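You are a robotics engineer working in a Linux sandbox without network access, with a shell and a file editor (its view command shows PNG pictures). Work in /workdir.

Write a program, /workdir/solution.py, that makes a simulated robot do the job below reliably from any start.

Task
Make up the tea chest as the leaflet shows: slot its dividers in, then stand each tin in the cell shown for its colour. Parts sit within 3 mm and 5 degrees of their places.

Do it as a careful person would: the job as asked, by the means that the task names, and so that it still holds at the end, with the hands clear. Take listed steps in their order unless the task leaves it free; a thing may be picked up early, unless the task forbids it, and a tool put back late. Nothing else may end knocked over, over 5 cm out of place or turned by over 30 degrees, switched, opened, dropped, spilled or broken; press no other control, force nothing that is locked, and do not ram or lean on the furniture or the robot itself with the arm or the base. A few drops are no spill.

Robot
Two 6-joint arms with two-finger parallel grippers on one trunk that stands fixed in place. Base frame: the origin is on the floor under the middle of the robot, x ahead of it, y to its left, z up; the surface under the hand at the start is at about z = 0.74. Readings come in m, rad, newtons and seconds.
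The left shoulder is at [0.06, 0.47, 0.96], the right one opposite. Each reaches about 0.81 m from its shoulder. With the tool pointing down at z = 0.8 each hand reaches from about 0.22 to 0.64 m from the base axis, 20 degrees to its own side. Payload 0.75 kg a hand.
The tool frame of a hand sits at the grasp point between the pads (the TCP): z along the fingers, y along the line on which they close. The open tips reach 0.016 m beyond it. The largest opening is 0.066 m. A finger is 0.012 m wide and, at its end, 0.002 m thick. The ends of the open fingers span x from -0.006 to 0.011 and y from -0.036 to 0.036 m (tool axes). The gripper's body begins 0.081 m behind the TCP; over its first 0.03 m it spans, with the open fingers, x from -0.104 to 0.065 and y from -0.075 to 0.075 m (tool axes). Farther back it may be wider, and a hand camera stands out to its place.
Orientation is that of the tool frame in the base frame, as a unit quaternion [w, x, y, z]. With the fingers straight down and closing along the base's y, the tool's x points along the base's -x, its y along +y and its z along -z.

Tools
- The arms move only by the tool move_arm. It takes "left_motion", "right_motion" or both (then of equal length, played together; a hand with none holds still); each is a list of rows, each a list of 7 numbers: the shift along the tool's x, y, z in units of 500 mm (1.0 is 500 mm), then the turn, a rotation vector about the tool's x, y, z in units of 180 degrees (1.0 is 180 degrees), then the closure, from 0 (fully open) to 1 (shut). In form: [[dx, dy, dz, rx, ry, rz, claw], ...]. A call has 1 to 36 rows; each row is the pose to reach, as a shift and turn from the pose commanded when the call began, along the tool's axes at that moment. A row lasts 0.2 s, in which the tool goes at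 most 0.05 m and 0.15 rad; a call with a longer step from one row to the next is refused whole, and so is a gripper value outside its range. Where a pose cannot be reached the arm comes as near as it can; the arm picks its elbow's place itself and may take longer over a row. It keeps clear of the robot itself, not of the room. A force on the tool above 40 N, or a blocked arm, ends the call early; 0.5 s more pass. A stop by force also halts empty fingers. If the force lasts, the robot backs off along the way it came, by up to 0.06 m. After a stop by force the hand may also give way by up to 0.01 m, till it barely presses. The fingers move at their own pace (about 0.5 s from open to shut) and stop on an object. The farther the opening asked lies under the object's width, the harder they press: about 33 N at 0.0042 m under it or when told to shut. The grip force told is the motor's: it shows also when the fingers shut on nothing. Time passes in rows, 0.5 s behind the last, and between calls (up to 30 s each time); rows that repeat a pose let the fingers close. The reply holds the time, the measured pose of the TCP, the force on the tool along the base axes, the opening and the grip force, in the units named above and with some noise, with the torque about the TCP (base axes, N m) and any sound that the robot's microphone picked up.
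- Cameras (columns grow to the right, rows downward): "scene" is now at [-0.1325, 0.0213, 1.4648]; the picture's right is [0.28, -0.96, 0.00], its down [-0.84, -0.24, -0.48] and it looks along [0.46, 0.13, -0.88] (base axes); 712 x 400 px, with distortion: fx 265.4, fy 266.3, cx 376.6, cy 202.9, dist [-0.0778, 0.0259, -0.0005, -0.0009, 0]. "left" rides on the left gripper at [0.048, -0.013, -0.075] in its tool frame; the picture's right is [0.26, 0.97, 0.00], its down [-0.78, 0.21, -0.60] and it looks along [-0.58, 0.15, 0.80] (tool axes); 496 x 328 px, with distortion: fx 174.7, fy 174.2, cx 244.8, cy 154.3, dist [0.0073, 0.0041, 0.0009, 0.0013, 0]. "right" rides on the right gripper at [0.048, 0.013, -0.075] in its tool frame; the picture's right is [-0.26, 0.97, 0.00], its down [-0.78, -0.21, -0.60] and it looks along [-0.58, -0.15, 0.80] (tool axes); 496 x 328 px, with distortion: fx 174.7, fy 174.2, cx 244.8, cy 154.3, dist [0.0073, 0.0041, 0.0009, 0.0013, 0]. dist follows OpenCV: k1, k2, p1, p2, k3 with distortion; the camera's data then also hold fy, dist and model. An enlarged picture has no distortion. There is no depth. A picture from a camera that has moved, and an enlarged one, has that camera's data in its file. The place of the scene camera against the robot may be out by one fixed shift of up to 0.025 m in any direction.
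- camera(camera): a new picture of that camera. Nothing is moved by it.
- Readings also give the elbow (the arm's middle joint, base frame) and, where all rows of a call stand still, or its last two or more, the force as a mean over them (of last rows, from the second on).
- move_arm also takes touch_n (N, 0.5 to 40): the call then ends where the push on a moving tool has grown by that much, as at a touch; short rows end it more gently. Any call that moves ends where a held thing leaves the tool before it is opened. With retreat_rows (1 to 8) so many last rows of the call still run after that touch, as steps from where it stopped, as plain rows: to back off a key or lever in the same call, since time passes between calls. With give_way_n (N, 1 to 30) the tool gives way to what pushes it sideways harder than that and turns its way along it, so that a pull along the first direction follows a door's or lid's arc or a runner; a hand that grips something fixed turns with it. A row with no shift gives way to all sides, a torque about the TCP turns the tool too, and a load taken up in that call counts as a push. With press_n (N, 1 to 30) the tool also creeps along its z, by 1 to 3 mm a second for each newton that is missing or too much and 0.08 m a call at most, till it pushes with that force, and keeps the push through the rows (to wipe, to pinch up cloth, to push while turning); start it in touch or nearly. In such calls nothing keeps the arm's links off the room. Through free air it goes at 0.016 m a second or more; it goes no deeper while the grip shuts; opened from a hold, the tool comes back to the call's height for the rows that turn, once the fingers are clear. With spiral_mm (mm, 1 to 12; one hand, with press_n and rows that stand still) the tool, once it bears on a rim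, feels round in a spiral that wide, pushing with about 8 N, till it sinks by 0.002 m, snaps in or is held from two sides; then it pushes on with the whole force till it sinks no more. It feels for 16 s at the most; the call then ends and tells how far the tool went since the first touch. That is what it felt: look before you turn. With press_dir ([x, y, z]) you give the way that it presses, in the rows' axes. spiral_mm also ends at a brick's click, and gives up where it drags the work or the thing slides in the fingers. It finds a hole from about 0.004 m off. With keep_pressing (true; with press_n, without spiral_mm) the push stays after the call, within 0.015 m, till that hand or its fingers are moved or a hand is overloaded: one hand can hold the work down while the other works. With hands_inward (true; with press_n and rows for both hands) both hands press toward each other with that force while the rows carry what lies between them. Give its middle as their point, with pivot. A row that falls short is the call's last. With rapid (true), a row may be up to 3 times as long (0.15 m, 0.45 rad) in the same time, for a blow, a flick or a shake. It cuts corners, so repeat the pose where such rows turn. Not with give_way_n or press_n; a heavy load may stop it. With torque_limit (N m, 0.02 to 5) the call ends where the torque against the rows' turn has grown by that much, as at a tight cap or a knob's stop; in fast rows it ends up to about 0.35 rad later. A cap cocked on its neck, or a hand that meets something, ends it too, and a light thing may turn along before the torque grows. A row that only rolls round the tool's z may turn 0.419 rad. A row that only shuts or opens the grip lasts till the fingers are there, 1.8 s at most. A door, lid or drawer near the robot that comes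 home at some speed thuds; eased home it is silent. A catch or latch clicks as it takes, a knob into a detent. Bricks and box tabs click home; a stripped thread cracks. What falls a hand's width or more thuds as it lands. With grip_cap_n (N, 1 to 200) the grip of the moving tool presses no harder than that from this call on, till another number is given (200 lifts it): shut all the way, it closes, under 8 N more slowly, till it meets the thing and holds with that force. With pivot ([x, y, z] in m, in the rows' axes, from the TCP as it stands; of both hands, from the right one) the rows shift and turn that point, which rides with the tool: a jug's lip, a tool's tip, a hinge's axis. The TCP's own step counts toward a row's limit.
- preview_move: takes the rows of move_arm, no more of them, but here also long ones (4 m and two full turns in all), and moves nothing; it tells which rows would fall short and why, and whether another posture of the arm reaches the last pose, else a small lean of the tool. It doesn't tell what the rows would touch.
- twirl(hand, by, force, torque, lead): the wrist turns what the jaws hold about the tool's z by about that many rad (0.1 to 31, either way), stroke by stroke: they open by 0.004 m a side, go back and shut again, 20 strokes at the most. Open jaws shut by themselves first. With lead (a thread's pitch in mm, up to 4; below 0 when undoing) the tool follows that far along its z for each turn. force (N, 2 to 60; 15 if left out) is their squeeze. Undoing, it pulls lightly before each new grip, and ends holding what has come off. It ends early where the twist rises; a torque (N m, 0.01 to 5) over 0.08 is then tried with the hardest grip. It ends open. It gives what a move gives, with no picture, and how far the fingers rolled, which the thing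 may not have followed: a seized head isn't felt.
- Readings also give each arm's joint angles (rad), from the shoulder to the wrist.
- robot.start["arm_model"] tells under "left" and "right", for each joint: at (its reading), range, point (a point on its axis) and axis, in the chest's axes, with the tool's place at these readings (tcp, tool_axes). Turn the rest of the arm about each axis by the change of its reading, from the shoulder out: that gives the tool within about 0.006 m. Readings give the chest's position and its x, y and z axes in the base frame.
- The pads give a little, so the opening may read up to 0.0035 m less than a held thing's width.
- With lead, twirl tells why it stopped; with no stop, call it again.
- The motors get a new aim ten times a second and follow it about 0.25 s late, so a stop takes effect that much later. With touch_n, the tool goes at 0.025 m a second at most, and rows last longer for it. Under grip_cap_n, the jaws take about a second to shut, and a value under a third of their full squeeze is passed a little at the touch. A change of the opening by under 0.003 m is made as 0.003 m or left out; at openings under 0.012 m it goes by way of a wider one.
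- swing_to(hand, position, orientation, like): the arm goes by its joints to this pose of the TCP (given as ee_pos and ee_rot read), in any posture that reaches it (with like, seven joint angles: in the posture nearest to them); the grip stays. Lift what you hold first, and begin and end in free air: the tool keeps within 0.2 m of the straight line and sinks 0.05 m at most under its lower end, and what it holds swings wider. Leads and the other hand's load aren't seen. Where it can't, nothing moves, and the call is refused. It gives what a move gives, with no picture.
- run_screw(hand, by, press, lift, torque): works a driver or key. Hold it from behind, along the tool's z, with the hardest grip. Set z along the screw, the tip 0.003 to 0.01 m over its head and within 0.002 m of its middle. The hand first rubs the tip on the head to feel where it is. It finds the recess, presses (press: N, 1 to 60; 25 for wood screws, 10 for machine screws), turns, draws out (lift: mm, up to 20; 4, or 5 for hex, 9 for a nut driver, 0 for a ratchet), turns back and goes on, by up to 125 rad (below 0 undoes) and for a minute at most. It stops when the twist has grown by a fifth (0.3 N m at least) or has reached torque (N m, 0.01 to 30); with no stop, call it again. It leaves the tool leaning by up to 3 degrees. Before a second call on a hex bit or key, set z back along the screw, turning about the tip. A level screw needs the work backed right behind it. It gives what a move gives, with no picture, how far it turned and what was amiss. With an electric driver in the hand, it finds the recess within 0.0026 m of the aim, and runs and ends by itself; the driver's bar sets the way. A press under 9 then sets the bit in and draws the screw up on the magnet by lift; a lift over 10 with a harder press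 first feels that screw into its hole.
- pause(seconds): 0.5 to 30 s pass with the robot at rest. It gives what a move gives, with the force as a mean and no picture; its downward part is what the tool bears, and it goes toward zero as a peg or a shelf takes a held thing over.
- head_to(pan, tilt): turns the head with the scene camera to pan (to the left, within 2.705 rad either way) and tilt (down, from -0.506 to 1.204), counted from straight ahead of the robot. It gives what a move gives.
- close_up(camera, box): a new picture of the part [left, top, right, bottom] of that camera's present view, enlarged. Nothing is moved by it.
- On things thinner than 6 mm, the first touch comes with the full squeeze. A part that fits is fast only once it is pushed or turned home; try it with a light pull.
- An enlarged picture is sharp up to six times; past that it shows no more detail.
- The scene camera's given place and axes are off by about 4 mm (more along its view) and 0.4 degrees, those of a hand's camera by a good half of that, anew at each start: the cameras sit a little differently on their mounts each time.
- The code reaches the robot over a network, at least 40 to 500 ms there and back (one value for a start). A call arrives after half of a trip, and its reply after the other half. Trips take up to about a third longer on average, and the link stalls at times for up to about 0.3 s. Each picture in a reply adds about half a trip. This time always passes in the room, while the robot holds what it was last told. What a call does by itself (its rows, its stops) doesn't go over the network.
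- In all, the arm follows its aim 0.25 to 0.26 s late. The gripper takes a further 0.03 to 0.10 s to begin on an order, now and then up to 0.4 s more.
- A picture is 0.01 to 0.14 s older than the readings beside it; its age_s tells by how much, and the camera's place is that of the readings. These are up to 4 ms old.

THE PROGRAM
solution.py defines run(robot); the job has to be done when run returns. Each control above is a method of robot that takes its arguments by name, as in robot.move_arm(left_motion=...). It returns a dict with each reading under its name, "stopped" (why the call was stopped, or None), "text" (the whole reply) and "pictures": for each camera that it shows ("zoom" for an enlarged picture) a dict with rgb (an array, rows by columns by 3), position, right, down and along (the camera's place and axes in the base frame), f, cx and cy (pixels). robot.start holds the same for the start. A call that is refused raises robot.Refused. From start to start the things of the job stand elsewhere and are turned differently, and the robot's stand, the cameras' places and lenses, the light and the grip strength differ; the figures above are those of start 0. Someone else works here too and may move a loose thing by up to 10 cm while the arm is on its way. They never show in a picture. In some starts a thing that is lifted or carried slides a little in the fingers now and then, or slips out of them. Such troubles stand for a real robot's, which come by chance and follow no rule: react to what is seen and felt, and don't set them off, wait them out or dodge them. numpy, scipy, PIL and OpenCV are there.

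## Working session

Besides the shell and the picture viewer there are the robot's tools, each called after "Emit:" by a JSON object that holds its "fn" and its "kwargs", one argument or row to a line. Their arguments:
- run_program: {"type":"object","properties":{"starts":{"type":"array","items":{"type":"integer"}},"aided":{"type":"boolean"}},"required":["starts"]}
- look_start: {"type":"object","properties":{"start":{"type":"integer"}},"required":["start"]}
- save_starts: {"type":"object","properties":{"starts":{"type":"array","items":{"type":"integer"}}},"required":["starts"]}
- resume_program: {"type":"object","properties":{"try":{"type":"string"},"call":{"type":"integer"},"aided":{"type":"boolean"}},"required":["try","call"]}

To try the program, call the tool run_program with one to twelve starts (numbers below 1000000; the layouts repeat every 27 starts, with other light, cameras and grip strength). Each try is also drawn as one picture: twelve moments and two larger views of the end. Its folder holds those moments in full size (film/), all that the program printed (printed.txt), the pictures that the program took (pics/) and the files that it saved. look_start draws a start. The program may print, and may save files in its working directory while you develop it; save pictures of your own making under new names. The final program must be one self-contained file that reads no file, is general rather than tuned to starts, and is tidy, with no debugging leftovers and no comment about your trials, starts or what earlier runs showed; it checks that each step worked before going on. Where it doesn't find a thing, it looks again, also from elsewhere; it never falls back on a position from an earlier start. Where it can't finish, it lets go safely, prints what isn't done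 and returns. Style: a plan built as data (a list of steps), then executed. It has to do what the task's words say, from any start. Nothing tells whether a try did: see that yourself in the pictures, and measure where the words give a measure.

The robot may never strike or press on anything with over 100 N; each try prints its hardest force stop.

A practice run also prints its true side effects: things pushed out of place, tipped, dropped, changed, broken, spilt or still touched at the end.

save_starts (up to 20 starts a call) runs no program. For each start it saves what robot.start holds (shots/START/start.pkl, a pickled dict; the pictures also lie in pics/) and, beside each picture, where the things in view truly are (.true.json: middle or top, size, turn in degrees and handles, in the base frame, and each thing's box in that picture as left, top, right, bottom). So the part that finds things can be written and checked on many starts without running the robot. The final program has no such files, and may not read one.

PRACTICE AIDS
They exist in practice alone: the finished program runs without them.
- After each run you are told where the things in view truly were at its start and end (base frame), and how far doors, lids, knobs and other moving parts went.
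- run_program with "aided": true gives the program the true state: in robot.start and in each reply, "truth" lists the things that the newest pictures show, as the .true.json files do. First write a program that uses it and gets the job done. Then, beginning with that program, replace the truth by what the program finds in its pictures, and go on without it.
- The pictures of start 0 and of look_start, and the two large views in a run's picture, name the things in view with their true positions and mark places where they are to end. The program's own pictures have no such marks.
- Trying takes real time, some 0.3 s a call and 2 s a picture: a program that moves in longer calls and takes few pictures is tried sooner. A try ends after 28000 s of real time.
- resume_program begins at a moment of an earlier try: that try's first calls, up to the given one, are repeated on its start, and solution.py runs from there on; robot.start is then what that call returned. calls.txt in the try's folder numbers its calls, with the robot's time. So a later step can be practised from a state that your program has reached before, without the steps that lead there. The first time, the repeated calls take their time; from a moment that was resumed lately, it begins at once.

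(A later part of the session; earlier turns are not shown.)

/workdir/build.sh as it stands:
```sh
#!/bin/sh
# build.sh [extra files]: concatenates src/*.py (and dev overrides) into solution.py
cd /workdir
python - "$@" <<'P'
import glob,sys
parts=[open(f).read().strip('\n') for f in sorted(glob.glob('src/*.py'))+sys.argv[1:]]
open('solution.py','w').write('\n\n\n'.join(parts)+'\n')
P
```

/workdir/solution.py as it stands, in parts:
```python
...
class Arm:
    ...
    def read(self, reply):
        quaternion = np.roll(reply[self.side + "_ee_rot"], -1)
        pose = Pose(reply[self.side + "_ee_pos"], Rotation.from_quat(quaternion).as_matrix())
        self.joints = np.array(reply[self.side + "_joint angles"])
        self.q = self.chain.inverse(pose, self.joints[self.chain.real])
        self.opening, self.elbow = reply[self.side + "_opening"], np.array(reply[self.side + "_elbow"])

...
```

```bash
cd /workdir && rm -rf dev/src_034 && cp -r src dev/src_034 && ./build.sh dev/trace.py && python -c "import ast;ast.parse(open('solution.py').read())" && tail -20 solution.py
```

```text
        if n == 'reconcile': _say('miss', round(r, 2))
        return r
    setattr(cls, n, f)
for _n in 'take_bearings read_leaflet reconcile survey locate search examine review centre lift take hand_over close_on check_hold observe press_home slot lower set_down put_aside release_at confirm let_go recover shift_chest put_in inspect stand_down post_watcher'.split():
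    if hasattr(Job, _n): _wrap(Job, _n)
_re = lambda st: st._replace(action=getattr(Job, st.action.__name__))
PREPARATION = [_re(st) for st in PREPARATION]; STAGES = [(a, _re(b)) for a, b in STAGES]; STAND_DOWN = _re(STAND_DOWN)
_scan0 = Survey.scan
def _scan(s, name, *a, **k):
    f = _scan0(s, name, *a, **k); _say('    scan', name, round(float(f.score), 2), (f.pose.p[:2] * 1e3).round(), round(f.pose.yaw / DEG)); return f
Survey.scan = _scan
_real_run = run
def run(robot):
    global _F
    _F = open('trace.txt', 'w'); t0 = _time.time()
    try: _real_run(_Proxy(robot))
    except Exception:
        _say(_tb.format_exc()); print(_tb.format_exc()[-300:])
    finally:
        _say('END real', round(_time.time() - t0)); _pk.dump((_LOG, _MOVES), open('log2.pkl', 'wb'))
```

Emit:
{"fn": "run_program", "kwargs": {
  "starts": [59,60,61,62,63,64,65,66,67,68,69,70],
  "aided": true
}}

```text
start 59: the program ran to its end; ended at 1455 s after 700 calls; force stops 0; side effects: none; picture: runs/034_start59/film.png
truly, at the start (base frame, m): bamboo tea chest middle [0.409, 0.089, 0.763], turned 11.0 degrees; long divider middle [0.349, 0.32, 0.766], turned -85.0 degrees; short divider middle [0.241, 0.311, 0.766], turned -85.0 degrees; short divider middle [0.277, 0.314, 0.766], turned -85.0 degrees; short divider middle [0.313, 0.317, 0.766], turned -85.0 degrees; green tea tin middle [0.215, 0.048, 0.773], turned 3.0 degrees; yellow tea tin middle [0.496, -0.151, 0.773], turned 73.0 degrees; red tea tin middle [0.25, -0.177, 0.773], turned 21.0 degrees; cream tea tin middle [0.349, -0.079, 0.773], turned 60.0 degrees; blue tea tin middle [0.349, -0.268, 0.773], turned 37.0 degrees; black tea tin middle [0.483, -0.077, 0.773], turned 71.0 degrees; orange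 tea tin middle [0.327, -0.45, 0.773], turned -59.0 degrees; purple tea tin middle [0.473, -0.325, 0.773], turned 8.0 degrees; divider stand middle [0.295, 0.315, 0.749], turned -85.0 degrees; leaflet middle [0.679, -0.028, 0.873], turned -97.0 degrees
truly, at the end (base frame, m): bamboo tea chest middle [0.415, 0.084, 0.763], turned 9.0 degrees; long divider middle [0.415, 0.084, 0.767], turned 9.0 degrees; short divider middle [0.467, 0.093, 0.767], turned -80.0 degrees; short divider middle [0.415, 0.085, 0.767], turned -81.0 degrees; short divider middle [0.363, 0.076, 0.767], turned -81.0 degrees; green tea tin middle [0.333, 0.098, 0.78], turned -29.0 degrees; yellow tea tin middle [0.386, 0.106, 0.78], turned 141.0 degrees; red tea tin middle [0.437, 0.115, 0.78], turned 90.0 degrees; cream tea tin middle [0.489, 0.125, 0.78], turned 85.0 degrees; blue tea tin middle [0.341, 0.046, 0.78], turned 44.0 degrees; black tea tin middle [0.392, 0.055, 0.78], turned 66.0 degrees; orange tea tin middle [0.447, 0.063, 0.78], turned -24.0 degrees; purple tea tin middle [0.499, 0.073, 0.78], turned 122.0 degrees; divider stand middle [0.3, 0.316, 0.749], turned -85.0 degrees; black roller middle [0.26, -0.86, 0.752], turned -90.0 degrees

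start 60: the program ran to its end; ended at 1185 s after 702 calls; force stops 0; side effects: none; picture: runs/034_start60/film.png
truly, at the start (base frame, m): bamboo tea chest middle [0.484, 0.04, 0.763], turned 69.0 degrees; long divider middle [0.384, 0.304, 0.766], turned -67.0 degrees; short divider middle [0.284, 0.262, 0.766], turned -67.0 degrees; short divider middle [0.317, 0.276, 0.766], turned -67.0 degrees; short divider middle [0.35, 0.29, 0.766], turned -67.0 degrees; green tea tin middle [0.316, 0.105, 0.773], turned -107.0 degrees; yellow tea tin middle [0.344, -0.147, 0.773], turned -171.0 degrees; red tea tin middle [0.426, -0.219, 0.773], turned 174.0 degrees; cream tea tin middle [0.434, -0.298, 0.773], turned -157.0 degrees; blue tea tin middle [0.574, -0.214, 0.773], turned -101.0 degrees; black tea tin middle [0.329, -0.04, 0.773], turned -154.0 degrees; orange tea tin middle [0.46, -0.472, 0.773], turned 72.0 degrees; purple tea tin middle [0.54, -0.3, 0.773], turned -163.0 degrees; divider stand middle [0.334, 0.283, 0.749], turned -67.0 degrees; leaflet middle [0.743, -0.086, 0.873], turned -85.0 degrees
truly, at the end (base frame, m): bamboo tea chest middle [0.482, 0.039, 0.763], turned 70.0 degrees; long divider middle [0.482, 0.039, 0.767], turned -110.0 degrees; short divider middle [0.5, 0.089, 0.767], turned -20.0 degrees; short divider middle [0.482, 0.039, 0.767], turned -20.0 degrees; short divider middle [0.464, -0.01, 0.767], turned -20.0 degrees; green tea tin middle [0.431, -0.026, 0.78], turned -143.0 degrees; yellow tea tin middle [0.448, 0.024, 0.78], turned -174.0 degrees; red tea tin middle [0.465, 0.072, 0.78], turned -132.0 degrees; cream tea tin middle [0.485, 0.121, 0.78], turned -87.0 degrees; blue tea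 tin middle [0.48, -0.044, 0.78], turned -106.0 degrees; black tea tin middle [0.497, 0.005, 0.78], turned -142.0 degrees; orange tea tin middle [0.515, 0.055, 0.78], turned 172.0 degrees; purple tea tin middle [0.533, 0.104, 0.78], turned -122.0 degrees; divider stand middle [0.333, 0.283, 0.749], turned -67.0 degrees

start 61: the program ran to its end; ended at 1300 s after 685 calls; force stops 0; side effects: none; picture: runs/034_start61/film.png
truly, at the start (base frame, m): bamboo tea chest middle [0.444, 0.002, 0.763], turned 96.0 degrees; long divider middle [0.489, 0.286, 0.766], turned -94.0 degrees; short divider middle [0.381, 0.292, 0.766], turned -94.0 degrees; short divider middle [0.417, 0.29, 0.766], turned -94.0 degrees; short divider middle [0.453, 0.288, 0.766], turned -94.0 degrees; green tea tin middle [0.491, -0.473, 0.773], turned -96.0 degrees; yellow tea tin middle [0.424, -0.228, 0.773], turned -92.0 degrees; red tea tin middle [0.308, -0.2, 0.773], turned 70.0 degrees; cream tea tin middle [0.346, -0.367, 0.773], turned 57.0 degrees; blue tea tin middle [0.303, 0.086, 0.773], turned 70.0 degrees; black tea tin middle [0.578, -0.005, 0.773], turned -39.0 degrees; orange tea tin middle [0.511, -0.227, 0.773], turned -26.0 degrees; purple tea tin middle [0.526, -0.323, 0.773], turned -34.0 degrees; divider stand middle [0.435, 0.289, 0.749], turned -94.0 degrees
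truly, at the end (base frame, m): bamboo tea chest middle [0.418, 0.013, 0.763], turned 81.0 degrees; long divider middle [0.418, 0.013, 0.767], turned -99.0 degrees; short divider middle [0.426, 0.066, 0.767], turned -9.0 degrees; short divider middle [0.417, 0.013, 0.767], turned -9.0 degrees; short divider middle [0.409, -0.039, 0.767], turned -9.0 degrees; green tea tin middle [0.378, -0.062, 0.78], turned -60.0 degrees; yellow tea tin middle [0.388, -0.008, 0.78], turned -87.0 degrees; red tea tin middle [0.394, 0.044, 0.78], turned 61.0 degrees; cream tea tin middle [0.403, 0.097, 0.78], turned 153.0 degrees; blue tea tin middle [0.432, -0.069, 0.78], turned 46.0 degrees; black tea tin middle [0.439, -0.016, 0.78], turned -62.0 degrees; orange tea tin middle [0.448, 0.036, 0.78], turned -4.0 degrees; purple tea tin middle [0.456, 0.089, 0.78], turned 76.0 degrees

start 62: the program ran to its end; ended at 1059 s after 597 calls; force stops 0; side effects: none; picture: runs/034_start62/film.png
truly, at the start (base frame, m): bamboo tea chest middle [0.335, 0.028, 0.763], turned 50.0 degrees; long divider middle [0.48, 0.28, 0.766], turned -101.0 degrees; short divider middle [0.374, 0.3, 0.766], turned -101.0 degrees; short divider middle [0.409, 0.293, 0.766], turned -101.0 degrees; short divider middle [0.444, 0.287, 0.766], turned -101.0 degrees; green tea tin middle [0.536, -0.109, 0.773], turned 111.0 degrees; yellow tea tin middle [0.225, -0.329, 0.773], turned -145.0 degrees; red tea tin middle [0.563, -0.274, 0.773], turned 175.0 degrees; cream tea tin middle [0.355, -0.282, 0.773], turned -61.0 degrees; blue tea tin middle [0.55, 0.092, 0.773], turned 116.0 degrees; black tea tin middle [0.523, -0.436, 0.773], turned -145.0 degrees; orange tea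 tin middle [0.309, -0.166, 0.773], turned 127.0 degrees; purple tea tin middle [0.453, -0.356, 0.773], turned -15.0 degrees; divider stand middle [0.427, 0.29, 0.749], turned -101.0 degrees; leaflet middle [0.736, 0.015, 0.873], turned -89.0 degrees
truly, at the end (base frame, m): bamboo tea chest middle [0.335, 0.028, 0.763], turned 53.0 degrees; long divider middle [0.335, 0.028, 0.767], turned -127.0 degrees; short divider middle [0.367, 0.071, 0.767], turned -37.0 degrees; short divider middle [0.334, 0.028, 0.767], turned -37.0 degrees; short divider middle [0.302, -0.013, 0.767], turned -37.0 degrees; green tea tin middle [0.264, -0.018, 0.78], turned 163.0 degrees; yellow tea tin middle [0.296, 0.023, 0.78], turned -47.0 degrees; red tea tin middle [0.329, 0.066, 0.78], turned -102.0 degrees; cream tea tin middle [0.363, 0.106, 0.78], turned -22.0 degrees; blue tea tin middle [0.307, -0.05, 0.78], turned 82.0 degrees; black tea tin middle [0.339, -0.008, 0.78], turned -92.0 degrees; orange tea tin middle [0.371, 0.034, 0.78], turned 165.0 degrees; purple tea tin middle [0.403, 0.076, 0.78], turned -5.0 degrees

start 63: the program did not end by itself; ended at 688 s after 359 calls; force stops 0; side effects: none; picture: runs/034_start63/film.png
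truly, at the start (base frame, m): bamboo tea chest middle [0.311, 0.138, 0.763], turned -68.0 degrees; long divider middle [0.327, 0.405, 0.766], turned -66.0 degrees; short divider middle [0.229, 0.36, 0.766], turned -66.0 degrees; short divider middle [0.262, 0.375, 0.766], turned -66.0 degrees; short divider middle [0.294, 0.39, 0.766], turned -66.0 degrees; green tea tin middle [0.461, -0.334, 0.773], turned -53.0 degrees; yellow tea tin middle [0.519, -0.179, 0.773], turned 177.0 degrees; red tea tin middle [0.414, -0.06, 0.773], turned 70.0 degrees; cream tea tin middle [0.269, -0.067, 0.773], turned 18.0 degrees; blue tea tin middle [0.588, -0.088, 0.773], turned -136.0 degrees; black tea tin middle [0.222, -0.23, 0.773], turned -98.0 degrees; orange tea tin middle [0.278, -0.162, 0.773], turned 5.0 degrees; purple tea tin middle [0.388, -0.163, 0.773], turned 144.0 degrees; divider stand middle [0.278, 0.383, 0.749], turned -66.0 degrees; leaflet middle [0.696, 0.198, 0.873], turned -107.0 degrees
truly, at the end (base frame, m): bamboo tea chest middle [0.321, 0.121, 0.763], turned -67.0 degrees; long divider middle [0.321, 0.121, 0.767], turned -67.0 degrees; short divider middle [0.341, 0.073, 0.767], turned 23.0 degrees; short divider middle [0.321, 0.121, 0.767], turned 22.0 degrees; short divider middle [0.3, 0.17, 0.767], turned 23.0 degrees; green tea tin middle [0.461, -0.334, 0.773], turned -53.0 degrees; yellow tea tin middle [0.519, -0.179, 0.773], turned 177.0 degrees; red tea tin middle [0.414, -0.06, 0.773], turned 70.0 degrees; cream tea tin middle [0.376, 0.058, 0.78], turned 73.0 degrees; blue tea tin middle [0.588, -0.088, 0.773], turned -136.0 degrees; black tea tin middle [0.222, -0.23, 0.773], turned -98.0 degrees; orange tea tin middle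 [0.278, -0.162, 0.773], turned 5.0 degrees; purple tea tin middle [0.41, -0.201, 0.763], turned 66.0 degrees; divider stand middle [0.278, 0.383, 0.749], turned -65.0 degrees; black roller middle [0.26, -0.76, 0.752], turned -90.0 degrees; rusty roller middle [0.36, -0.77, 0.752], turned -90.0 degrees

start 64: the program ran to its end; ended at 1430 s after 693 calls; force stops 0; side effects: none; picture: runs/034_start64/film.png
truly, at the start (base frame, m): bamboo tea chest middle [0.391, 0.101, 0.763], turned -101.0 degrees; long divider middle [0.458, 0.363, 0.766], turned -111.0 degrees; short divider middle [0.357, 0.401, 0.766], turned -111.0 degrees; short divider middle [0.39, 0.389, 0.766], turned -111.0 degrees; short divider middle [0.424, 0.376, 0.766], turned -111.0 degrees; green tea tin middle [0.603, -0.099, 0.773], turned 171.0 degrees; yellow tea tin middle [0.263, -0.183, 0.773], turned -76.0 degrees; red tea tin middle [0.426, -0.137, 0.773], turned -38.0 degrees; cream tea tin middle [0.246, 0.039, 0.773], turned 152.0 degrees; blue tea tin middle [0.523, 0.032, 0.773], turned 45.0 degrees; black tea tin middle [0.472, -0.269, 0.773], turned -15.0 degrees; orange tea tin middle [0.346, -0.153, 0.773], turned 32.0 degrees; purple tea tin middle [0.336, -0.311, 0.773], turned 57.0 degrees; divider stand middle [0.407, 0.382, 0.749], turned -111.0 degrees
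truly, at the end (base frame, m): bamboo tea chest middle [0.389, 0.106, 0.763], turned -101.0 degrees; long divider middle [0.39, 0.106, 0.767], turned 79.0 degrees; short divider middle [0.38, 0.054, 0.767], turned 169.0 degrees; short divider middle [0.39, 0.107, 0.767], turned 169.0 degrees; short divider middle [0.4, 0.158, 0.767], turned 169.0 degrees; green tea tin middle [0.431, 0.179, 0.78], turned -139.0 degrees; yellow tea tin middle [0.421, 0.127, 0.78], turned -163.0 degrees; red tea tin middle [0.41, 0.075, 0.78], turned -19.0 degrees; cream tea tin middle [0.399, 0.025, 0.78], turned 112.0 degrees; blue tea tin middle [0.379, 0.19, 0.78], turned 19.0 degrees; black tea tin middle [0.37, 0.138, 0.78], turned -42.0 degrees; orange tea tin middle [0.359, 0.087, 0.78], turned -40.0 degrees; purple tea tin middle [0.349, 0.033, 0.78], turned 32.0 degrees; black roller middle [0.26, -0.76, 0.752], turned -90.0 degrees; divider stand middle [0.406, 0.383, 0.749], turned -111.0 degrees; rusty roller middle [0.36, -0.77, 0.752], turned -90.0 degrees

start 65: the program ran to its end; ended at 1095 s after 585 calls; force stops 0; side effects: none; picture: runs/034_start65/film.png
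truly, at the start (base frame, m): bamboo tea chest middle [0.427, -0.034, 0.763], turned -84.0 degrees; long divider middle [0.564, 0.344, 0.766], turned -57.0 degrees; short divider middle [0.473, 0.285, 0.766], turned -57.0 degrees; short divider middle [0.504, 0.305, 0.766], turned -57.0 degrees; short divider middle [0.534, 0.324, 0.766], turned -57.0 degrees; green tea tin middle [0.601, -0.185, 0.773], turned -18.0 degrees; yellow tea tin middle [0.603, -0.059, 0.773], turned -71.0 degrees; red tea tin middle [0.562, -0.282, 0.773], turned -140.0 degrees; cream tea tin middle [0.308, -0.303, 0.773], turned 125.0 degrees; blue tea tin middle [0.573, 0.09, 0.773], turned 53.0 degrees; black tea tin middle [0.429, -0.293, 0.773], turned 32.0 degrees; orange tea tin middle [0.357, -0.198, 0.773], turned -81.0 degrees; purple tea tin middle [0.399, -0.462, 0.773], turned 116.0 degrees; divider stand middle [0.519, 0.314, 0.749], turned -57.0 degrees
truly, at the end (base frame, m): bamboo tea chest middle [0.415, 0.004, 0.763], turned -108.0 degrees; long divider middle [0.416, 0.004, 0.767], turned -108.0 degrees; short divider middle [0.4, -0.046, 0.767], turned -18.0 degrees; short divider middle [0.416, 0.003, 0.767], turned -18.0 degrees; short divider middle [0.433, 0.054, 0.767], turned -18.0 degrees; green tea tin middle [0.466, 0.07, 0.78], turned 7.0 degrees; yellow tea tin middle [0.45, 0.021, 0.78], turned -45.0 degrees; red tea tin middle [0.433, -0.029, 0.78], turned -99.0 degrees; cream tea tin middle [0.417, -0.079, 0.78], turned 139.0 degrees; blue tea tin middle [0.415, 0.087, 0.78], turned 19.0 degrees; black tea tin middle [0.401, 0.038, 0.78], turned 32.0 degrees; orange tea tin middle [0.383, -0.013, 0.78], turned -99.0 degrees; purple tea tin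 middle [0.367, -0.063, 0.78], turned 143.0 degrees

start 66: the program ran to its end; ended at 4319 s after 1694 calls; force stops 0; side effects: none; picture: runs/034_start66/film.png
truly, at the start (base frame, m): bamboo tea chest middle [0.469, 0.108, 0.763], turned 63.0 degrees; long divider middle [0.518, 0.365, 0.766], turned -92.0 degrees; short divider middle [0.41, 0.368, 0.766], turned -92.0 degrees; short divider middle [0.446, 0.367, 0.766], turned -92.0 degrees; short divider middle [0.482, 0.366, 0.766], turned -92.0 degrees; green tea tin middle [0.362, -0.114, 0.773], turned 86.0 degrees; yellow tea tin middle [0.451, -0.103, 0.773], turned 1.0 degrees; red tea tin middle [0.316, 0.028, 0.773], turned 177.0 degrees; cream tea tin middle [0.232, -0.079, 0.773], turned 132.0 degrees; blue tea tin middle [0.305, -0.212, 0.773], turned 127.0 degrees; black tea tin middle [0.247, 0.195, 0.773], turned -87.0 degrees; orange tea tin middle [0.526, -0.133, 0.773], turned 0.0 degrees; purple tea tin middle [0.406, -0.264, 0.773], turned 94.0 degrees; divider stand middle [0.464, 0.366, 0.749], turned -92.0 degrees
truly, at the end (base frame, m): bamboo tea chest middle [0.472, 0.108, 0.763], turned 64.0 degrees; long divider middle [0.472, 0.108, 0.767], turned -116.0 degrees; short divider middle [0.495, 0.157, 0.767], turned -26.0 degrees; short divider middle [0.472, 0.109, 0.767], turned -26.0 degrees; short divider middle [0.448, 0.061, 0.767], turned -26.0 degrees; green tea tin middle [0.413, 0.049, 0.78], turned 75.0 degrees; yellow tea tin middle [0.436, 0.096, 0.78], turned 34.0 degrees; red tea tin middle [0.461, 0.144, 0.78], turned 149.0 degrees; cream tea tin middle [0.484, 0.19, 0.78], turned 76.0 degrees; blue tea tin middle [0.459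, 0.027, 0.78], turned 100.0 degrees; black tea tin middle [0.483, 0.074, 0.78], turned -69.0 degrees; orange tea tin middle [0.508, 0.121, 0.78], turned 63.0 degrees; purple tea tin middle [0.531, 0.169, 0.78], turned 143.0 degrees; black roller middle [0.26, -0.76, 0.752], turned -90.0 degrees; rusty roller middle [0.36, -0.77, 0.752], turned -90.0 degrees; divider stand middle [0.462, 0.366, 0.749], turned -91.0 degrees
Not done: stand the black tin in its cell (no arm has a clear way to bring the black tin to its place).

start 67: the program ran to its end; ended at 1211 s after 698 calls; force stops 0; side effects: none; picture: runs/034_start67/film.png
truly, at the start (base frame, m): bamboo tea chest middle [0.462, 0.01, 0.763], turned 10.0 degrees; long divider middle [0.41, 0.205, 0.766], turned -127.0 degrees; short divider middle [0.323, 0.27, 0.766], turned -127.0 degrees; short divider middle [0.352, 0.248, 0.766], turned -127.0 degrees; short divider middle [0.381, 0.227, 0.766], turned -127.0 degrees; green tea tin middle [0.318, -0.267, 0.773], turned -160.0 degrees; yellow tea tin middle [0.428, -0.163, 0.773], turned -139.0 degrees; red tea tin middle [0.524, -0.142, 0.773], turned 98.0 degrees; cream tea tin middle [0.51, -0.417, 0.773], turned -20.0 degrees; blue tea tin middle [0.259, 0.011, 0.773], turned 7.0 degrees; black tea tin middle [0.334, -0.185, 0.773], turned 16.0 degrees; orange tea tin middle [0.532, -0.302, 0.773], turned -122.0 degrees; purple tea tin middle [0.382, -0.414, 0.773], turned -82.0 degrees; divider stand middle [0.366, 0.238, 0.749], turned -127.0 degrees; leaflet middle [0.721, -0.066, 0.873], turned -85.0 degrees
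truly, at the end (base frame, m): bamboo tea chest middle [0.456, 0.014, 0.763], turned 6.0 degrees; long divider middle [0.456, 0.014, 0.767], turned -174.0 degrees; short divider middle [0.509, 0.02, 0.767], turned 96.0 degrees; short divider middle [0.456, 0.014, 0.767], turned 96.0 degrees; short divider middle [0.403, 0.008, 0.767], turned 96.0 degrees; green tea tin middle [0.375, 0.03, 0.78], turned -169.0 degrees; yellow tea tin middle [0.425, 0.037, 0.78], turned -134.0 degrees; red tea tin middle [0.48, 0.043, 0.78], turned 164.0 degrees; cream tea tin middle [0.531, 0.049, 0.78], turned 77.0 degrees; blue tea tin middle [0.379, -0.022, 0.78], turned -25.0 degrees; black tea tin middle [0.431, -0.016, 0.78], turned 22.0 degrees; orange tea tin middle [0.486, -0.009, 0.78], turned -87.0 degrees; purple tea tin middle [0.538, -0.004, 0.78], turned -16.0 degrees

start 68: the program ran to its end; ended at 1010 s after 605 calls; force stops 0; side effects: none; picture: runs/034_start68/film.png
truly, at the start (base frame, m): bamboo tea chest middle [0.319, -0.071, 0.763], turned -89.0 degrees; long divider middle [0.36, 0.17, 0.766], turned -80.0 degrees; short divider middle [0.253, 0.151, 0.766], turned -80.0 degrees; short divider middle [0.289, 0.157, 0.766], turned -80.0 degrees; short divider middle [0.324, 0.163, 0.766], turned -80.0 degrees; green tea tin middle [0.533, 0.109, 0.773], turned 41.0 degrees; yellow tea tin middle [0.444, -0.472, 0.773], turned 172.0 degrees; red tea tin middle [0.454, 0.005, 0.773], turned 60.0 degrees; cream tea tin middle [0.296, -0.242, 0.773], turned -117.0 degrees; blue tea tin middle [0.59, -0.291, 0.773], turned 13.0 degrees; black tea tin middle [0.448, -0.078, 0.773], turned -150.0 degrees; orange tea tin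 middle [0.346, -0.324, 0.773], turned -177.0 degrees; purple tea tin middle [0.278, -0.456, 0.773], turned -113.0 degrees; divider stand middle [0.306, 0.16, 0.749], turned -80.0 degrees
truly, at the end (base frame, m): bamboo tea chest middle [0.321, -0.07, 0.763], turned -88.0 degrees; long divider middle [0.321, -0.07, 0.767], turned -88.0 degrees; short divider middle [0.324, -0.124, 0.767], turned -178.0 degrees; short divider middle [0.322, -0.071, 0.767], turned 2.0 degrees; short divider middle [0.32, -0.018, 0.767], turned 2.0 degrees; green tea tin middle [0.346, 0.011, 0.78], turned 27.0 degrees; yellow tea tin middle [0.347, -0.043, 0.78], turned -142.0 degrees; red tea tin middle [0.349, -0.096, 0.78], turned 61.0 degrees; cream tea tin middle [0.35, -0.15, 0.78], turned -116.0 degrees; blue tea tin middle [0.292, 0.007, 0.78], turned 44.0 degrees; black tea tin middle [0.294, -0.047, 0.78], turned -148.0 degrees; orange tea tin middle [0.296, -0.1, 0.78], turned -145.0 degrees; purple tea tin middle [0.298, -0.152, 0.78], turned -67.0 degrees; black roller middle [0.26, -0.86, 0.752], turned -90.0 degrees

start 69: the program ran to its end; ended at 1241 s after 717 calls; force stops 0; side effects: none; picture: runs/034_start69/film.png
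truly, at the start (base frame, m): bamboo tea chest middle [0.401, 0.143, 0.763], turned -101.0 degrees; long divider middle [0.552, 0.352, 0.766], turned -81.0 degrees; short divider middle [0.445, 0.335, 0.766], turned -81.0 degrees; short divider middle [0.48, 0.341, 0.766], turned -81.0 degrees; short divider middle [0.516, 0.346, 0.766], turned -81.0 degrees; green tea tin middle [0.468, -0.281, 0.773], turned 122.0 degrees; yellow tea tin middle [0.367, -0.157, 0.773], turned 103.0 degrees; red tea tin middle [0.601, 0.039, 0.773], turned 179.0 degrees; cream tea tin middle [0.302, -0.058, 0.773], turned -83.0 degrees; blue tea tin middle [0.469, -0.15, 0.773], turned -36.0 degrees; black tea tin middle [0.635, -0.221, 0.773], turned 150.0 degrees; orange tea tin middle [0.49, -0.062, 0.773], turned 10.0 degrees; purple tea tin middle [0.383, -0.271, 0.773], turned 16.0 degrees; divider stand middle [0.498, 0.344, 0.749], turned -81.0 degrees
truly, at the end (base frame, m): bamboo tea chest middle [0.398, 0.146, 0.763], turned -101.0 degrees; long divider middle [0.398, 0.146, 0.767], turned -101.0 degrees; short divider middle [0.389, 0.094, 0.767], turned -11.0 degrees; short divider middle [0.399, 0.146, 0.767], turned -11.0 degrees; short divider middle [0.409, 0.198, 0.767], turned -11.0 degrees; green tea tin middle [0.44, 0.22, 0.78], turned 155.0 degrees; yellow tea tin middle [0.429, 0.167, 0.78], turned 106.0 degrees; red tea tin middle [0.419, 0.116, 0.78], turned 107.0 degrees; cream tea tin middle [0.409, 0.063, 0.78], turned -80.0 degrees; blue tea tin middle [0.388, 0.229, 0.78], turned -18.0 degrees; black tea tin middle [0.378, 0.177, 0.78], turned -146.0 degrees; orange tea tin middle [0.369, 0.126, 0.78], turned 44.0 degrees; purple tea tin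 middle [0.358, 0.071, 0.78], turned 20.0 degrees; black roller middle [0.31, -0.76, 0.752], turned -90.0 degrees; rusty roller middle [0.41, -0.77, 0.752], turned -90.0 degrees; bronze collar middle [0.32, -0.85, 0.756], turned -90.0 degrees

start 70: the program ran to its end; ended at 999 s after 585 calls; force stops 0; side effects: none; picture: runs/034_start70/film.png
truly, at the start (base frame, m): bamboo tea chest middle [0.347, 0.047, 0.763], turned -92.0 degrees; long divider middle [0.498, 0.326, 0.766], turned -102.0 degrees; short divider middle [0.393, 0.348, 0.766], turned -102.0 degrees; short divider middle [0.428, 0.341, 0.766], turned -102.0 degrees; short divider middle [0.463, 0.333, 0.766], turned -102.0 degrees; green tea tin middle [0.501, -0.143, 0.773], turned 152.0 degrees; yellow tea tin middle [0.276, -0.193, 0.773], turned 22.0 degrees; red tea tin middle [0.678, -0.239, 0.773], turned -7.0 degrees; cream tea tin middle [0.407, -0.165, 0.773], turned -55.0 degrees; blue tea tin middle [0.563, -0.013, 0.773], turned -4.0 degrees; black tea tin middle [0.49, 0.12, 0.773], turned -107.0 degrees; orange tea tin middle [0.524, -0.396, 0.773], turned 66.0 degrees; purple tea tin middle [0.354, -0.328, 0.773], turned -140.0 degrees; divider stand middle [0.446, 0.337, 0.749], turned -102.0 degrees
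truly, at the end (base frame, m): bamboo tea chest middle [0.349, 0.049, 0.763], turned -92.0 degrees; long divider middle [0.349, 0.049, 0.767], turned -92.0 degrees; short divider middle [0.348, -0.004, 0.767], turned -2.0 degrees; short divider middle [0.35, 0.048, 0.767], turned -2.0 degrees; short divider middle [0.352, 0.101, 0.767], turned -2.0 degrees; green tea tin middle [0.379, 0.127, 0.78], turned 105.0 degrees; yellow tea tin middle [0.378, 0.075, 0.78], turned 94.0 degrees; red tea tin middle [0.375, 0.021, 0.78], turned 36.0 degrees; cream tea tin middle [0.374, -0.032, 0.78], turned -43.0 degrees; blue tea tin middle [0.327, 0.13, 0.78], turned 24.0 degrees; black tea tin middle [0.324, 0.076, 0.78], turned -110.0 degrees; orange tea tin middle [0.323, 0.023, 0.78], turned 95.0 degrees; purple tea tin middle [0.321, -0.029, 0.78], turned -127.0 degrees; black roller middle [0.31, -0.81, 0.752], turned -90.0 degrees; divider stand middle [0.441, 0.338, 0.749], turned -102.0 degrees
```

```bash
cd /workdir; ls runs/034_start63 | grep -v fit_; cat runs/034_start63/printed.txt | tail; tail -40 runs/034_start63/trace.txt | cut -c1-200; tail -5 runs/034_start63/calls.txt
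```

```text
calls.txt
film
film.png
pics
printed.txt
solution.py
trace.txt
[341 634s]   fit195 purple v4 sc 0.65 n 381 d [-4.77 -0.27 -0.67] [ 0.08  0.78 -0.02]
[341 634s]   fit196 purple v4 sc 0.65 n 381 d [-0.69  0.07 -0.12] [-0.03 -0.   -0.  ]
[341 634s]   fit197 purple v4 sc 0.41 n 376 d [-4.94  1.31  0.41] [-0.01  3.54  0.17]
[341 634s]   fit198 purple v4 sc 0.65 n 381 d [-0.13  0.02 -0.02] [-0.  0. -0.]
[341 634s]   fit199 purple v4 sc 0.41 n 375 d [-4.71  1.23  0.47] [-0.05  3.61  0.17]
[341 634s]   fit200 purple v4 sc 0.63 n 380 d [-0.    0.1   0.79] [-0.06 -0.   -0.  ]
[341 634s] found [ 347.99 -146.13  762.6 ] tilt 90 axis [-0.91  0.42  0.  ] [([0.352, -0.146, 0.763], 90)]
[341 634s] TAKE purple tin right cost 3.0 lean 105 grip [-3.86  0.   16.  ] back [ 0.24 -0.11  0.97]
[342 649s]     r n29 free err [-0.73  0.7  -0.97] [-0.25  0.23 -0.27] dq [ 2.3  3.9 -3.  -0.4  3.1  8.1] z 111.5 op 66.0
[343 649s]   fit201 purple v1 sc 0.13 n 103 d [ 0.21 -4.55  0.78] [-2.13  0.03  0.08]
[343 649s] TROUBLE the purple tin is not where it was expected
[343 649s] RECOVER
[344 652s]     r n9 cont err [ 0.48  1.59 -1.45] [0.05 0.24 0.29] dq [ 1.1  8.8 -8.8  2.5  3.9 -4.2] z 161.3 op 66.0
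[344 652s] PUT_IN purple tin
[344 652s] SURVEY
[345 659s]     r n28 free err [-2.63  0.8   0.13] [-0.02 -0.18 -0.12] dq [ -2.3 -11.1   7.2   0.9   0.9  -0.1] z 340.1 op 66.0
[346 659s]     scan bamboo 0.42 [318. 123.] 111
[346 659s]   fit202 chest v1 sc 0.91 n 295 d [0.86 0.45 0.21] [-0.02  0.01  0.71]
[347 659s]   fit203 chest v1 sc 0.80 n 1257 d [ 0.45  0.04 -0.62] [ 0.03 -0.06 -0.03]
[348 659s]     scan ink 0.75 [609. 225.] -108
[348 659s]     scan orange 0.62 [ 270. -159.] 0
[348 659s]     scan red 0.75 [405. -63.] 0
[348 659s]     scan purple 0.75 [ 393. -198.] 0
[348 659s]     scan black 0.32 [ 219. -222.] 0
[348 659s]     scan yellow 0.81 [ 507. -180.] 0
[348 659s]     scan green 0.75 [ 450. -333.] 0
[348 659s]     scan blue 0.75 [582. -93.] 0
[348 659s]     scan slate 0.67 [285. 384.] -62
[348 659s]    errs {'chest': (2,), 'orange': (6,), 'red': (5,), 'black': (9,), 'yellow': (7,), 'green': (9,), 'blue': (8,), 'stand': (7,), 'purple': (17, 90)}
[348 659s]    mine chest [318.93 121.96 740.  ] -68.3 {'leaflet': [609, 225, 740], 'orange tin': [272, -161, 740], 'red tin': [409, -62, 740], 'black tin': [213, -229, 740], 'yellow tin': [513, -181, 
[348 659s] LOCATE purple tin
[349 659s]   fit204 purple v1 sc 0.22 n 210 d [ 1.48 -0.4  -0.37] [ 0.02 -0.06 -0.  ]
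[349 659s] REVIEW purple tin
[349 659s] TROUBLE the purple tin does not stand in its cell
[349 659s] SEARCH purple tin
[350 659s] EXAMINE purple tin 
[351 670s]     r n35 free err [-0.62 -0.73  1.21] [-0.29  0.43  0.02] dq [-1.5 -0.3 -5.7  6.6 13.1 -8.6] z 207.0 op 66.0
[353 676s]     r n19 free err [-0.57  0.33 -2.29] [-0.17 -0.02 -0.26] dq [ 2.4  2.7  3.9 -2.  -5.1  7.7] z 181.0 op 66.0
[355 681s]     r n19 free err [ 1.13 -0.48 -0.41] [ 0.04 -0.34  0.02] dq [-1.7  0.   1.8 -0.1 -6.7 -4.1] z 205.4 op 66.0
[357 687s]     r n24 free err [-0.06 -0.04  0.14] [-0.02  0.05  0.1 ] dq [ 0.3  0.3 -0.7 -0.6  1.  -1.5] z 340.1 op 66.0
355 680.7 s move_arm
356 680.9 s camera
357 687.0 s move_arm
358 687.2 s close_up
359 687.6 s close_up
```

```bash
cd /workdir && cat dev/sum.sh dev/story.sh; sh dev/sum.sh 034 | cut -c1-200 | head -80
```

```text
#!/bin/sh
# dev/sum.sh RUNPREFIX : troubles of each try
for d in /workdir/runs/$1*; do echo "== $(basename $d) $(tail -1 $d/trace.txt)"; grep -E "TROUBLE|STOPPED|SOUND|Error|REFUSED" $d/trace.txt | cut -c1-170; done
#!/bin/sh
# story.sh RUN : events up to the first look at the tins
cat /workdir/runs/$1/trace.txt | grep -E "TROUBLE|STOPPED|SOUND|Error|HAND_OVER|found|PUT_ASIDE|COAX" | grep -v "not stand in its cell" | sed 's/  */ /g; s/ is not / ~ /; s/TROUBLE/T/; s/ tin//g; s/ the / /g; s/ [0-9]*s\]/]/; s/HAND_OVER/HO/; s/grip.*back/back/' | cut -c1-120 | uniq -f1 -c | sed 's/^ *1 //; s/^ *//'
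== 034_start59 [700 1452s] END real 1397
== 034_start60 [702 1182s] END real 1233
== 034_start61 [685 1296s] END real 1274
== 034_start62 [597 1053s] END real 1071
[288 485s] TROUBLE the orange tin is not where it was expected
== 034_start63 [357 687s]     r n24 free err [-0.06 -0.04  0.14] [-0.02  0.05  0.1 ] dq [ 0.3  0.3 -0.7 -0.6  1.  -1.5] z 340.1 op 66.0
[321 594s] STOPPED move_arm stopped in row 4 (right hand): the held thing left the tool; the commanded pose is now the measured one
[321 594s] TROUBLE the right arm was stopped: stopped in row 4 (right hand): the held thing left the tool; the commanded pose is now the measured one
[329 604s] TROUBLE the purple tin does not stand in its cell
[343 649s] TROUBLE the purple tin is not where it was expected
[349 659s] TROUBLE the purple tin does not stand in its cell
== 034_start64 [693 1426s] END real 1348
[452 899s] TROUBLE the black tin is not where it was expected
== 034_start65 [585 1091s] END real 1109
== 034_start66 [1694 4282s] END real 3280
[660 1213s] TROUBLE the black tin does not stand in its cell
[663 1213s] TROUBLE the black tin does not stand in its cell
[674 1246s] TROUBLE the black tin is not there
[685 1287s] TROUBLE the black tin is not there
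[695 1320s] TROUBLE the black tin is not there
[708 1360s] TROUBLE the black tin is not there
[719 1396s] TROUBLE the black tin is not there
[729 1426s] TROUBLE the black tin is not there
[742 1463s] TROUBLE the black tin is not there
[753 1500s] TROUBLE the black tin is not there
[763 1526s] TROUBLE the black tin is not there
[775 1586s] TROUBLE the black tin is not there
[785 1615s] TROUBLE the black tin is not there
[795 1644s] TROUBLE the black tin is not there
[808 1685s] TROUBLE the black tin is not there
[819 1719s] TROUBLE the black tin is not there
[829 1748s] TROUBLE the black tin is not there
[842 1788s] TROUBLE the black tin is not there
[852 1819s] TROUBLE the black tin is not there
[862 1852s] TROUBLE the black tin is not there
[862 1852s] TROUBLE the black tin is nowhere in view
[866 1852s] TROUBLE the black tin does not stand in its cell
[877 1885s] TROUBLE the black tin is not there
[887 1920s] TROUBLE the black tin is not there
[897 1953s] TROUBLE the black tin is not there
[910 1991s] TROUBLE the black tin is not there
[921 2027s] TROUBLE the black tin is not there
[932 2062s] TROUBLE the black tin is not there
[945 2099s] TROUBLE the black tin is not there
[956 2137s] TROUBLE the black tin is not there
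[966 2164s] TROUBLE the black tin is not there
[978 2200s] TROUBLE the black tin is not there
[988 2231s] TROUBLE the black tin is not there
[998 2259s] TROUBLE the black tin is not there
[1011 2300s] TROUBLE the black tin is not there
[1022 2334s] TROUBLE the black tin is not there
[1032 2363s] TROUBLE the black tin is not there
[1045 2403s] TROUBLE the black tin is not there
[1056 2441s] TROUBLE the black tin is not there
[1066 2475s] TROUBLE the black tin is not there
[1066 2475s] TROUBLE the black tin is nowhere in view
[1070 2475s] TROUBLE the black tin does not stand in its cell
[1081 2507s] TROUBLE the black tin is not there
[1091 2542s] TROUBLE the black tin is not there
[1101 2574s] TROUBLE the black tin is not there
[1114 2612s] TROUBLE the black tin is not there
[1125 2647s] TROUBLE the black tin is not there
[1135 2676s] TROUBLE the black tin is not there
[1148 2714s] TROUBLE the black tin is not there
[1159 2751s] TROUBLE the black tin is not there
[1170 2786s] TROUBLE the black tin is not there
[1182 2821s] TROUBLE the black tin is not there
[1192 2851s] TROUBLE the black tin is not there
[1202 2880s] TROUBLE the black tin is not there
[1215 2920s] TROUBLE the black tin is not there
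[1226 2954s] TROUBLE the black tin is not there
[1236 2983s] TROUBLE the black tin is not there
[1249 3023s] TROUBLE the black tin is not there
[1260 3061s] TROUBLE the black tin is not there
[1270 3094s] TROUBLE the black tin is not there
[1270 3094s] TROUBLE the black tin is nowhere in view
[1274 3094s] TROUBLE the black tin does not stand in its cell
[1285 3127s] TROUBLE the black tin is not there
[1295 3162s] TROUBLE the black tin is not there
[1305 3194s] TROUBLE the black tin is not there
```

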